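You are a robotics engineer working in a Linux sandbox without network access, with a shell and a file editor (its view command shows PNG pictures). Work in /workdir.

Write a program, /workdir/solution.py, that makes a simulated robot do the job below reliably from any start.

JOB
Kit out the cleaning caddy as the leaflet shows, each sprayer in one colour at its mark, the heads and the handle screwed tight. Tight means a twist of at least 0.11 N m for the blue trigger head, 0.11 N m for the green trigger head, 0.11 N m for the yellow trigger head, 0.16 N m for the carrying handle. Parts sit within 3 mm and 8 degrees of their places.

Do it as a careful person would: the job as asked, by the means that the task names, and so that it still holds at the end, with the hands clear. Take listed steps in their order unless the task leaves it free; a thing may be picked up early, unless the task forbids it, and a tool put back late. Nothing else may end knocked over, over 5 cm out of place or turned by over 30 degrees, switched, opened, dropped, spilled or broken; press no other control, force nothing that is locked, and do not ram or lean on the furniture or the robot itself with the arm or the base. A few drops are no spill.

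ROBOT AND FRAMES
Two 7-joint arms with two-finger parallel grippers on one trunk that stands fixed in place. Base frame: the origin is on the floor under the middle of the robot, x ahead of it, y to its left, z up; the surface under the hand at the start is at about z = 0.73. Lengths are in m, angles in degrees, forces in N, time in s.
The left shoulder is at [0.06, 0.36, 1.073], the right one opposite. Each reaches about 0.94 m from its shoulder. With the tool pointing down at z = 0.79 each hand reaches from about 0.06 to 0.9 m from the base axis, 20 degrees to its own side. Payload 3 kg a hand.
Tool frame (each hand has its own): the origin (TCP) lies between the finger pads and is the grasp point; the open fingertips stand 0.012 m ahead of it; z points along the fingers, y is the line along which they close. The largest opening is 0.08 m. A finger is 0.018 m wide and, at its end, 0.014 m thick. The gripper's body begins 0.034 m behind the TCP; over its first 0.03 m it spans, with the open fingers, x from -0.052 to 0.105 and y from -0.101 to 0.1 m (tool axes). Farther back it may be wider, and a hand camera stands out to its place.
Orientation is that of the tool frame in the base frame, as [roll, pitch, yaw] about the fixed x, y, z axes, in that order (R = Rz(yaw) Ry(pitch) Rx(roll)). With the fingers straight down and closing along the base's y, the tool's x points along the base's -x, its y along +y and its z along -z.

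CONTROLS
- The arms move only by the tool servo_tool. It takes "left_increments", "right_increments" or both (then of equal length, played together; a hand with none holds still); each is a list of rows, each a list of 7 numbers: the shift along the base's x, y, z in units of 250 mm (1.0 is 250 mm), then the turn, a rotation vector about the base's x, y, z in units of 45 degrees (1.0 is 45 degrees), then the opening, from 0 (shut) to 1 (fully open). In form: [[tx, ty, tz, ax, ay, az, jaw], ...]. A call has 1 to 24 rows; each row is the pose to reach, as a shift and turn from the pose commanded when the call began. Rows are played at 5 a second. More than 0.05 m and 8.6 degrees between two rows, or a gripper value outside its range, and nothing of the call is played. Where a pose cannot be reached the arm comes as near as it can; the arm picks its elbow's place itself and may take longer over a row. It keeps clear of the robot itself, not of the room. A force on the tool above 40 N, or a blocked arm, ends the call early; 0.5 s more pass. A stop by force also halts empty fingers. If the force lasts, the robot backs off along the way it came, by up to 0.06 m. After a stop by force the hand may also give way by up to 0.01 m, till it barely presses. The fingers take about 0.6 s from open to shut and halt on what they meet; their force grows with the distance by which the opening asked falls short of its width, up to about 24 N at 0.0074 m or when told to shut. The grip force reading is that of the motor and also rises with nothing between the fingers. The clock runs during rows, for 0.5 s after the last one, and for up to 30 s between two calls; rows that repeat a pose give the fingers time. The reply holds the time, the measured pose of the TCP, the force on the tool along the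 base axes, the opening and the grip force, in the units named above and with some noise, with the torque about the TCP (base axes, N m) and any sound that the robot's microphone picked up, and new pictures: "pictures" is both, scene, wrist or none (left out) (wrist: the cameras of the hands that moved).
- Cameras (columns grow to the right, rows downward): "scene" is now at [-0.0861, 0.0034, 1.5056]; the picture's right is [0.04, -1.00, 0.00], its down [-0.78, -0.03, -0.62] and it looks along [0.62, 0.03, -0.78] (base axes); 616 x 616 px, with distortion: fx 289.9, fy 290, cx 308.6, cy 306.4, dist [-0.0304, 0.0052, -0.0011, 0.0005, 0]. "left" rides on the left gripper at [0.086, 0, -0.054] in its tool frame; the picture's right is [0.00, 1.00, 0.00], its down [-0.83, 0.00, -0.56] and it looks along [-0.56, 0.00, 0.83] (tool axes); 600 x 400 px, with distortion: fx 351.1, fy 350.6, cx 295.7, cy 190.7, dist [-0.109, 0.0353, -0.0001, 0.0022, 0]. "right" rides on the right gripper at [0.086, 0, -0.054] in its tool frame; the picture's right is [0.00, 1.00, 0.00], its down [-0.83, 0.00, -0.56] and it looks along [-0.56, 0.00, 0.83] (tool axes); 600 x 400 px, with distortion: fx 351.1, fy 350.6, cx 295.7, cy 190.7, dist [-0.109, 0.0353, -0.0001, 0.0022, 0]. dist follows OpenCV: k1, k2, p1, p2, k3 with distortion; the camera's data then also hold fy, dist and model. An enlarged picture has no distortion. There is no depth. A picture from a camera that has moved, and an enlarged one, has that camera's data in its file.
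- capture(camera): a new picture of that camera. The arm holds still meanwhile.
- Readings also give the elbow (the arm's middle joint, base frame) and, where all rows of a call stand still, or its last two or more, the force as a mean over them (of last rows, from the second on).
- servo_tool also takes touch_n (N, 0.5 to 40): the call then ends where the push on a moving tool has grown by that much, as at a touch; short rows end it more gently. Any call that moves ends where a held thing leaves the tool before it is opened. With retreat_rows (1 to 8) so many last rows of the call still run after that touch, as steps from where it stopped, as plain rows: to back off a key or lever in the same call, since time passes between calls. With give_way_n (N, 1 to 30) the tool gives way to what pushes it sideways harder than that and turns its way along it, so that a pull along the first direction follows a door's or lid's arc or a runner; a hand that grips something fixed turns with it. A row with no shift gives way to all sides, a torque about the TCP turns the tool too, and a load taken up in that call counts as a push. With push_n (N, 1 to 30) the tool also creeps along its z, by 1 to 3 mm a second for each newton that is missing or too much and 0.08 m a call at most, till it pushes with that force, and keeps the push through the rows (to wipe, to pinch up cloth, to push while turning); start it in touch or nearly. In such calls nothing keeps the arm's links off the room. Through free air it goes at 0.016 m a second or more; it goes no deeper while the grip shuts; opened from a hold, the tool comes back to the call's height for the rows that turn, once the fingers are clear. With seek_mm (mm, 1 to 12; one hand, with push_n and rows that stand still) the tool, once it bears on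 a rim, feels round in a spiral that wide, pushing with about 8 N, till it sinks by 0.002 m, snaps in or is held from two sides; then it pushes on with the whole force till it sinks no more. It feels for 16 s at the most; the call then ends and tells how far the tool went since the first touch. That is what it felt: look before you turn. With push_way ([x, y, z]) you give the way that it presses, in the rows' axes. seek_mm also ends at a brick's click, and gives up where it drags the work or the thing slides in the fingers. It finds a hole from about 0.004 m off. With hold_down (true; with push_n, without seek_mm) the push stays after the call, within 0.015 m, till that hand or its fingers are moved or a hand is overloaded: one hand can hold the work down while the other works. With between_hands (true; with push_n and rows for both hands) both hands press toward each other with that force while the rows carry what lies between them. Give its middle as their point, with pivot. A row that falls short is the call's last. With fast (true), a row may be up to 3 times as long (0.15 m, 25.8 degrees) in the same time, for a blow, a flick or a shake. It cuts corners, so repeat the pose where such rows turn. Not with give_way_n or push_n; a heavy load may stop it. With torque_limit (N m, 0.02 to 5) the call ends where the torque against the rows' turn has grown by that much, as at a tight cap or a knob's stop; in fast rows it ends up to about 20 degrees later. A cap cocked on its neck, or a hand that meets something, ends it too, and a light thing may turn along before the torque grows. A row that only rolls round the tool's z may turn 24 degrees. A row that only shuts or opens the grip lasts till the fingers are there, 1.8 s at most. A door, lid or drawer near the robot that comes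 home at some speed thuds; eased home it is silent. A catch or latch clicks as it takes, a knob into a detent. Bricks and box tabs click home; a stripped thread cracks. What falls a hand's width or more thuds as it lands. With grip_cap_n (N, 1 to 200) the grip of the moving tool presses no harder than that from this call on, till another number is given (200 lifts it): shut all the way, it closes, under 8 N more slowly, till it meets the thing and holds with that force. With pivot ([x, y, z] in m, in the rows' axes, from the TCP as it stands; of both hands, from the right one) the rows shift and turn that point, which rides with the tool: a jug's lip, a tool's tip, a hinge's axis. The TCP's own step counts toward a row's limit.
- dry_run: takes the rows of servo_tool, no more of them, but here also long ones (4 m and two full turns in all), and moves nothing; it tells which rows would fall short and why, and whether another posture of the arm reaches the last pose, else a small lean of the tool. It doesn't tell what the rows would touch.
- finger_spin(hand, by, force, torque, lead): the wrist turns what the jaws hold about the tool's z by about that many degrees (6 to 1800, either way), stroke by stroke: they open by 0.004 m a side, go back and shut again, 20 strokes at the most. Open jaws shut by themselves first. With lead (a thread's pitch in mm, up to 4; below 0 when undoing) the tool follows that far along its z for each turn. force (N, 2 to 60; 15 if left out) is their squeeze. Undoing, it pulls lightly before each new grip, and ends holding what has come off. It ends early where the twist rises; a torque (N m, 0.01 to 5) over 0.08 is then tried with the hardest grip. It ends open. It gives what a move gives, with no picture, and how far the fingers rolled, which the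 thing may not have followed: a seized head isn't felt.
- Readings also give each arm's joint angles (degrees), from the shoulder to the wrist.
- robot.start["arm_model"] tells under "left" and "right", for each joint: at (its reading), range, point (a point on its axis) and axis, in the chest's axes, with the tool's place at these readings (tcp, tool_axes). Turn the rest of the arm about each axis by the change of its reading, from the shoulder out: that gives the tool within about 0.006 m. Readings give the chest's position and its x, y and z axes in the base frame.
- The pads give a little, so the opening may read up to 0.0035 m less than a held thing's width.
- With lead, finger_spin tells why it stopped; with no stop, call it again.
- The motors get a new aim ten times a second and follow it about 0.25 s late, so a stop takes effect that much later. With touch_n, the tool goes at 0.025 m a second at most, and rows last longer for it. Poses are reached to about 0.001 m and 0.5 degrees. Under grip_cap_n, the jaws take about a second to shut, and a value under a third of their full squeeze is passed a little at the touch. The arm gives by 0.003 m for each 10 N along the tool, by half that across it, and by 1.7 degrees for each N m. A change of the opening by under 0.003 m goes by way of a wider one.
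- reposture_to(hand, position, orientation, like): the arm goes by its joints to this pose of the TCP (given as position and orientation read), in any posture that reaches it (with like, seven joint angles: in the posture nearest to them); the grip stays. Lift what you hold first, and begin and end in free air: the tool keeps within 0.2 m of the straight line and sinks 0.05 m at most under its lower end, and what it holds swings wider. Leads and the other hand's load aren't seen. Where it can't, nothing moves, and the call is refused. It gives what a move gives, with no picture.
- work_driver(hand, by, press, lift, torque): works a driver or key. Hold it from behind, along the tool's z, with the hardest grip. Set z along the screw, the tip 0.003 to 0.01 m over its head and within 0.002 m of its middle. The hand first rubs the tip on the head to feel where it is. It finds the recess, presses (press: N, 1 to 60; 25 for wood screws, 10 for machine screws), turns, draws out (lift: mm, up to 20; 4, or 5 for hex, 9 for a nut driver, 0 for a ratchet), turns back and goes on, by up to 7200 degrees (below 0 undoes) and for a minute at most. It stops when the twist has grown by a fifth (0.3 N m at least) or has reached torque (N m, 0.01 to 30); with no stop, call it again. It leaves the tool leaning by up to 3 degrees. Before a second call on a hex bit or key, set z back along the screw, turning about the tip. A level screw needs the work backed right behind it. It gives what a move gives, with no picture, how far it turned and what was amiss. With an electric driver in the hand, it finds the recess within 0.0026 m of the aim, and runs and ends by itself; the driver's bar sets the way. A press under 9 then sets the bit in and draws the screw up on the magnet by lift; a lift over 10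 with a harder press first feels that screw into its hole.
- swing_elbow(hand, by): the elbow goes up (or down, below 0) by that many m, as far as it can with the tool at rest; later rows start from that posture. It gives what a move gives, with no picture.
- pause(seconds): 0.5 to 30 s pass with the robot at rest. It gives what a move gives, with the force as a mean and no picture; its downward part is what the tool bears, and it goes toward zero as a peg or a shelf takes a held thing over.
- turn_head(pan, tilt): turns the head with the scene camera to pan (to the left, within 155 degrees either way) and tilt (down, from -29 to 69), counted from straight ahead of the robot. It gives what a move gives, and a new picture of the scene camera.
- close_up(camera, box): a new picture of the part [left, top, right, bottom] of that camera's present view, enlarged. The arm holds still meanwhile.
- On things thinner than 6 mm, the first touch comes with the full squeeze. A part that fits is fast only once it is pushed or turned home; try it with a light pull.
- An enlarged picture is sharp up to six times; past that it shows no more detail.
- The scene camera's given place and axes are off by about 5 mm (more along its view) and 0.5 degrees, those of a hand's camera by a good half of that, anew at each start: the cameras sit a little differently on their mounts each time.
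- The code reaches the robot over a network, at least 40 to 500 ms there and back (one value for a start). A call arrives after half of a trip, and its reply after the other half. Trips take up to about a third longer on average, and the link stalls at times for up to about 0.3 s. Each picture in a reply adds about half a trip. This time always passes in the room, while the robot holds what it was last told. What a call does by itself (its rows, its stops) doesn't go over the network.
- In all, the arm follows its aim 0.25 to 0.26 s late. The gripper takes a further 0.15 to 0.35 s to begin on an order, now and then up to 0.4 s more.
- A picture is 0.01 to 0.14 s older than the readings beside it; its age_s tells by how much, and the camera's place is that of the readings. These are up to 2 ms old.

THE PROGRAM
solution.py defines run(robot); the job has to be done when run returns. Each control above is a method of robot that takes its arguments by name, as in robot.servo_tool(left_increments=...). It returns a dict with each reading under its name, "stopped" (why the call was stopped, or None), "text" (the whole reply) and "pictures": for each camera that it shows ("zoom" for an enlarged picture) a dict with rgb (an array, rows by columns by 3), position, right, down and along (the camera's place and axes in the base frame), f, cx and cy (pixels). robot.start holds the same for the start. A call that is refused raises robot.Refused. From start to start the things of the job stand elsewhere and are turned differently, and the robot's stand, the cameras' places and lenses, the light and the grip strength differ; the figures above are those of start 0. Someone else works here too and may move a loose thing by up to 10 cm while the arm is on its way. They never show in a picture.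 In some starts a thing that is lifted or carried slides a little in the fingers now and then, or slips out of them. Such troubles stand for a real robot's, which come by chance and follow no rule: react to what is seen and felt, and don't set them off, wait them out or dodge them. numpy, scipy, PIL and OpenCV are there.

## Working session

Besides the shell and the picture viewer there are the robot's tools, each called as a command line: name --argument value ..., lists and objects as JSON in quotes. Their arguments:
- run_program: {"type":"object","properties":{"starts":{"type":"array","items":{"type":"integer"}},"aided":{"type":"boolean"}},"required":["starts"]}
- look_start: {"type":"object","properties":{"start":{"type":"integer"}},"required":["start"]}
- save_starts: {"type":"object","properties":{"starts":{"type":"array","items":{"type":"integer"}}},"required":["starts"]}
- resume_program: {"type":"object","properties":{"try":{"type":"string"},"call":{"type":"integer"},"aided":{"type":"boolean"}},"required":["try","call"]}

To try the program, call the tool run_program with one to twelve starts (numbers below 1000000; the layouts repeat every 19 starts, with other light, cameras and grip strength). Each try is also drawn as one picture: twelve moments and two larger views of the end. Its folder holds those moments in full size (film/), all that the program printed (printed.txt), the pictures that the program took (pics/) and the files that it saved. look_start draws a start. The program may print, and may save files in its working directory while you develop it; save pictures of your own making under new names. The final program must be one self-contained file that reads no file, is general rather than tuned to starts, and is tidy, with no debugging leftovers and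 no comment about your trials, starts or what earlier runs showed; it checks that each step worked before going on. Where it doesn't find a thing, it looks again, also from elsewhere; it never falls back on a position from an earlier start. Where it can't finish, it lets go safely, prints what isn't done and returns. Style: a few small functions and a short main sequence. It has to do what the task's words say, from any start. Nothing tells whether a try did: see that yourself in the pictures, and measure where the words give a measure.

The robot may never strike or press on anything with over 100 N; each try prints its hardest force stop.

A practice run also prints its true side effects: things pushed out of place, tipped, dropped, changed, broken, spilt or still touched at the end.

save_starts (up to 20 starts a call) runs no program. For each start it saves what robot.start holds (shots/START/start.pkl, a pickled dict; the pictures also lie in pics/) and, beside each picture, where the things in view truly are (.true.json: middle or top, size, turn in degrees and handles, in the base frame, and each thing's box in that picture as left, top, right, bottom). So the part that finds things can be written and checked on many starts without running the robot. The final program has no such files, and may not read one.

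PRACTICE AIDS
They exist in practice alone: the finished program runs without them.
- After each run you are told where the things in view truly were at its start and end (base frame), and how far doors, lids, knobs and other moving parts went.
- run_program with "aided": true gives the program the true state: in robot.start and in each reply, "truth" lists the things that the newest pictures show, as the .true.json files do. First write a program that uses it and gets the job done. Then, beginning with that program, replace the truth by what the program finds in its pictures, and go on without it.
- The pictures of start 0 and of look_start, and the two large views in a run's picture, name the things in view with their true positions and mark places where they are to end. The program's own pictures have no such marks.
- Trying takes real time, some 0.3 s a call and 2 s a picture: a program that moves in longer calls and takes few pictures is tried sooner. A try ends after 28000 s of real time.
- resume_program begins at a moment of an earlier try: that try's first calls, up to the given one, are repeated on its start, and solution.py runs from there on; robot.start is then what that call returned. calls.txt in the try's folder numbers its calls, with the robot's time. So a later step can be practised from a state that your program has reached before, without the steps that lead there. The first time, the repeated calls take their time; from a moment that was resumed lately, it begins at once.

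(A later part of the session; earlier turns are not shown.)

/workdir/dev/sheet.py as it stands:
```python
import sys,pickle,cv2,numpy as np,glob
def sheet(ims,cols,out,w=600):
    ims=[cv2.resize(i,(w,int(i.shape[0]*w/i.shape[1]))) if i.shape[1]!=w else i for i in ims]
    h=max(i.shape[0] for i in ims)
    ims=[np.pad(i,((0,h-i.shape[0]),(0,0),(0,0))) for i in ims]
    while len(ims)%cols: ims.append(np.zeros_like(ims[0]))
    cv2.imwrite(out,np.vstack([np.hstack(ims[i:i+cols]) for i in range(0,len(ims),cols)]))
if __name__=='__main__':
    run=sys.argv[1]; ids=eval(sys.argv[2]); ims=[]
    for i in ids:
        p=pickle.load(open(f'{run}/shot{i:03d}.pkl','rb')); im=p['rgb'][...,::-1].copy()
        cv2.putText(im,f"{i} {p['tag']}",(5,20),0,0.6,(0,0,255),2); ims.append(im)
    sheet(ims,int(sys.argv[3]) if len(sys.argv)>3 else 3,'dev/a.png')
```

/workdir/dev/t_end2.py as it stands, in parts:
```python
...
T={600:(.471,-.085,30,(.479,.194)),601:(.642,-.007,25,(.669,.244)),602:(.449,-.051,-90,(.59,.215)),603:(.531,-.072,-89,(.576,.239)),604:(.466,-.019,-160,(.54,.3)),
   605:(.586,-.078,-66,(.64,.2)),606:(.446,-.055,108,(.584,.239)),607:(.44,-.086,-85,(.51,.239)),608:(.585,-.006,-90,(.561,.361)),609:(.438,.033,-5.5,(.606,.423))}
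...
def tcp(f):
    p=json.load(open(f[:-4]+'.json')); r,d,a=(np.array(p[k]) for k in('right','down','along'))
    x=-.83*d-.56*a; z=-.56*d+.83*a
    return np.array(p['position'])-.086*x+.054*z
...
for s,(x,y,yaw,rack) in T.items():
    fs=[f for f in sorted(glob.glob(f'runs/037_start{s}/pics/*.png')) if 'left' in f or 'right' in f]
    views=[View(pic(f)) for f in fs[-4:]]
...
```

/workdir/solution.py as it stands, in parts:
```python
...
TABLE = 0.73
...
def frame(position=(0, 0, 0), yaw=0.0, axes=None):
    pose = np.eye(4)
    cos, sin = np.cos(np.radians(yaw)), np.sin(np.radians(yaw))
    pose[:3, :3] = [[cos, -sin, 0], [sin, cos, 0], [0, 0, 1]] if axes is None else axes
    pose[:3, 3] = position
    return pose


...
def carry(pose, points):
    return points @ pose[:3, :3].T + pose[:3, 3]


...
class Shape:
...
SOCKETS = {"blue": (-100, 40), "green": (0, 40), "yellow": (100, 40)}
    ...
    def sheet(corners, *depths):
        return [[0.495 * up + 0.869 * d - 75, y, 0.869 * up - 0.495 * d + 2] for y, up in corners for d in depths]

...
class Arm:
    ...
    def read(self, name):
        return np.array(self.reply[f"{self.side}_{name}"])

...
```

View /workdir/dev/a.png

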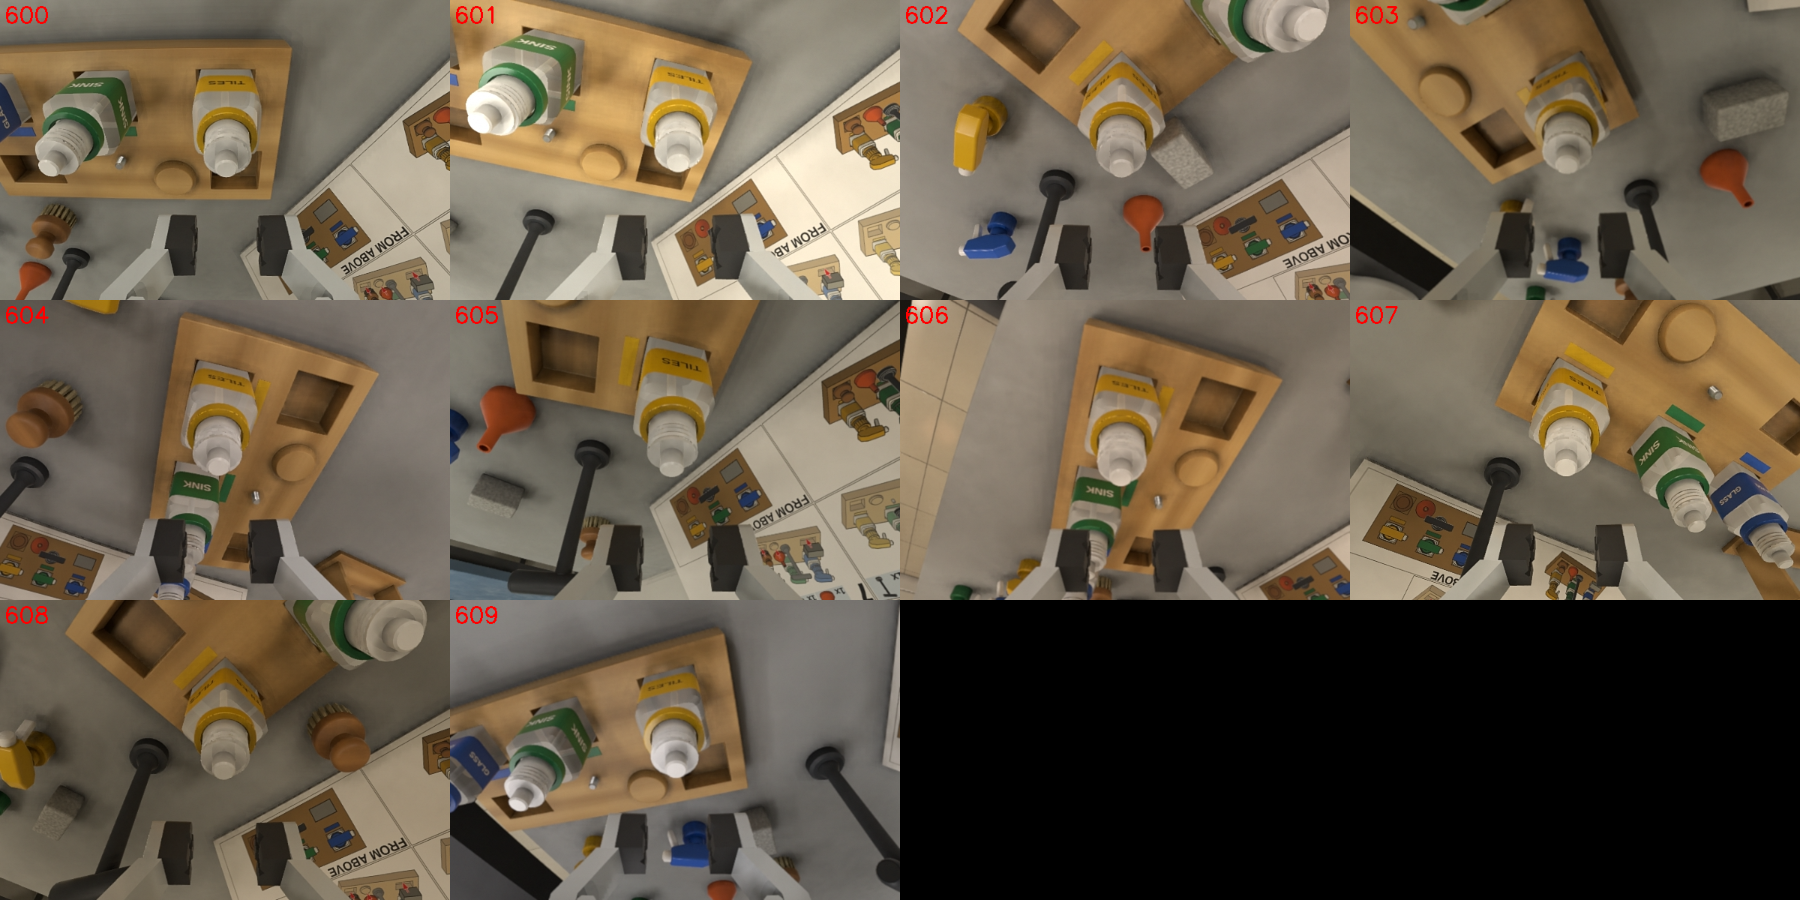

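```bash
cd /workdir && cat > dev/t_end3.py <<'EOF'
exec(open('/workdir/dev/t_end2.py').read().split('ims=[]')[0])
ims=[]
for s in (601,604,606):
    x,y,yaw,rack=T[s]
    fs=[f for f in sorted(glob.glob(f'runs/037_start{s}/pics/*.png')) if 'left' in f or 'right' in f]
    P3=np.array([tcp(f) for f in fs]); k=max(i for i,p in enumerate(P3[:-4]) if np.linalg.norm(p[:2]-rack)<0.06 and 0.83<p[2]<0.87 and i<0.75*len(fs))
    for c in ('blue','green'):
        at=carry(frame((x,y,TABLE),yaw),np.r_[SOCKETS[c],0]/1000)
        j=max(i for i in range(k) if np.linalg.norm(P3[i][:2]-at[:2])<0.035)
        im=cv2.imread(fs[j]); cv2.putText(im,f'{s} {c}',(5,30),0,1,(0,0,255),2); ims.append(im)
sheet.sheet(ims,3,'/workdir/dev/a.png',450)
EOF
python dev/t_end3.py; cmp solution.py runs/037_start600/solution.py && echo "tested file is the final file"; grep -nE "note\(|debug|pickle|open\(|truth|TODO|print\(|trial|earlier run|start [0-9]" solution.py; awk 'length>120' solution.py | wc -l; head -24 solution.py
```

```text
tested file is the final file
1161:        others, slack, trials = self.others(self.caddy), (10, 10, 0, 0, 0, 2, 3, 3, 3, 0.4, 0.4, 0.4, 0.3), []
1168:            trials.append((quality - np.linalg.norm(shift) / 500, seen.pose, views[0].mount))
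1169:        quality, pose, mount = max(trials, key=lambda trial: trial[0])
1960:            print(f"Setback: {trouble}.")
1991:        print(f"Stopped: {trouble}. Not done: {', '.join(part.name for step in cell.steps for part in step)}.")
0
"""Kit out the cleaning caddy: bottles, neck rings, dip tubes, trigger heads, handle, accessories.

Every thing is modelled as a few convex solids. The same models serve to find it in the
pictures (by colour, then by its edges) and to keep the hands clear of it. Models are written
in mm about the middle of the thing's foot; all else is in m, degrees and the base frame.
"""
import itertools
from collections import namedtuple
from contextlib import suppress
from functools import lru_cache

import cv2
import numpy as np
from scipy.spatial import ConvexHull, KDTree
from scipy.spatial.distance import cdist
from scipy.spatial.transform import Rotation

TABLE = 0.73
UP = np.array([0.0, 0.0, 1.0])
COLOURS = ("blue", "green", "yellow")


class Trouble(Exception):
    """A step did not work out, and may be tried again."""
```

View /workdir/dev/a.png

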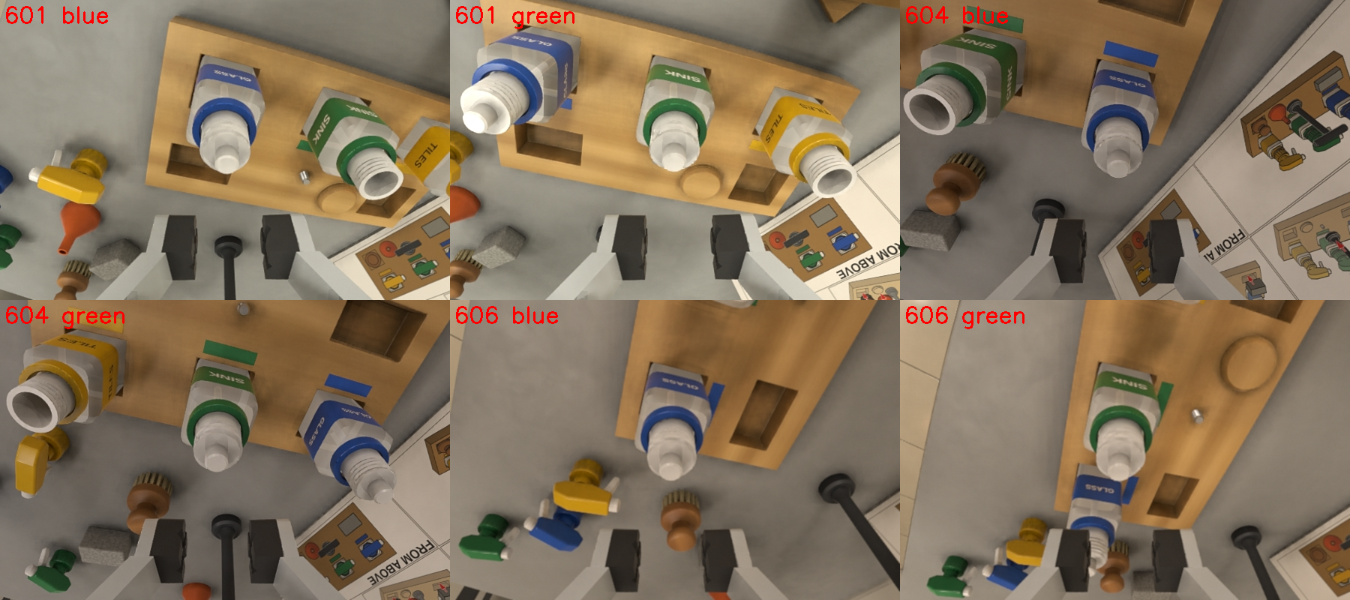

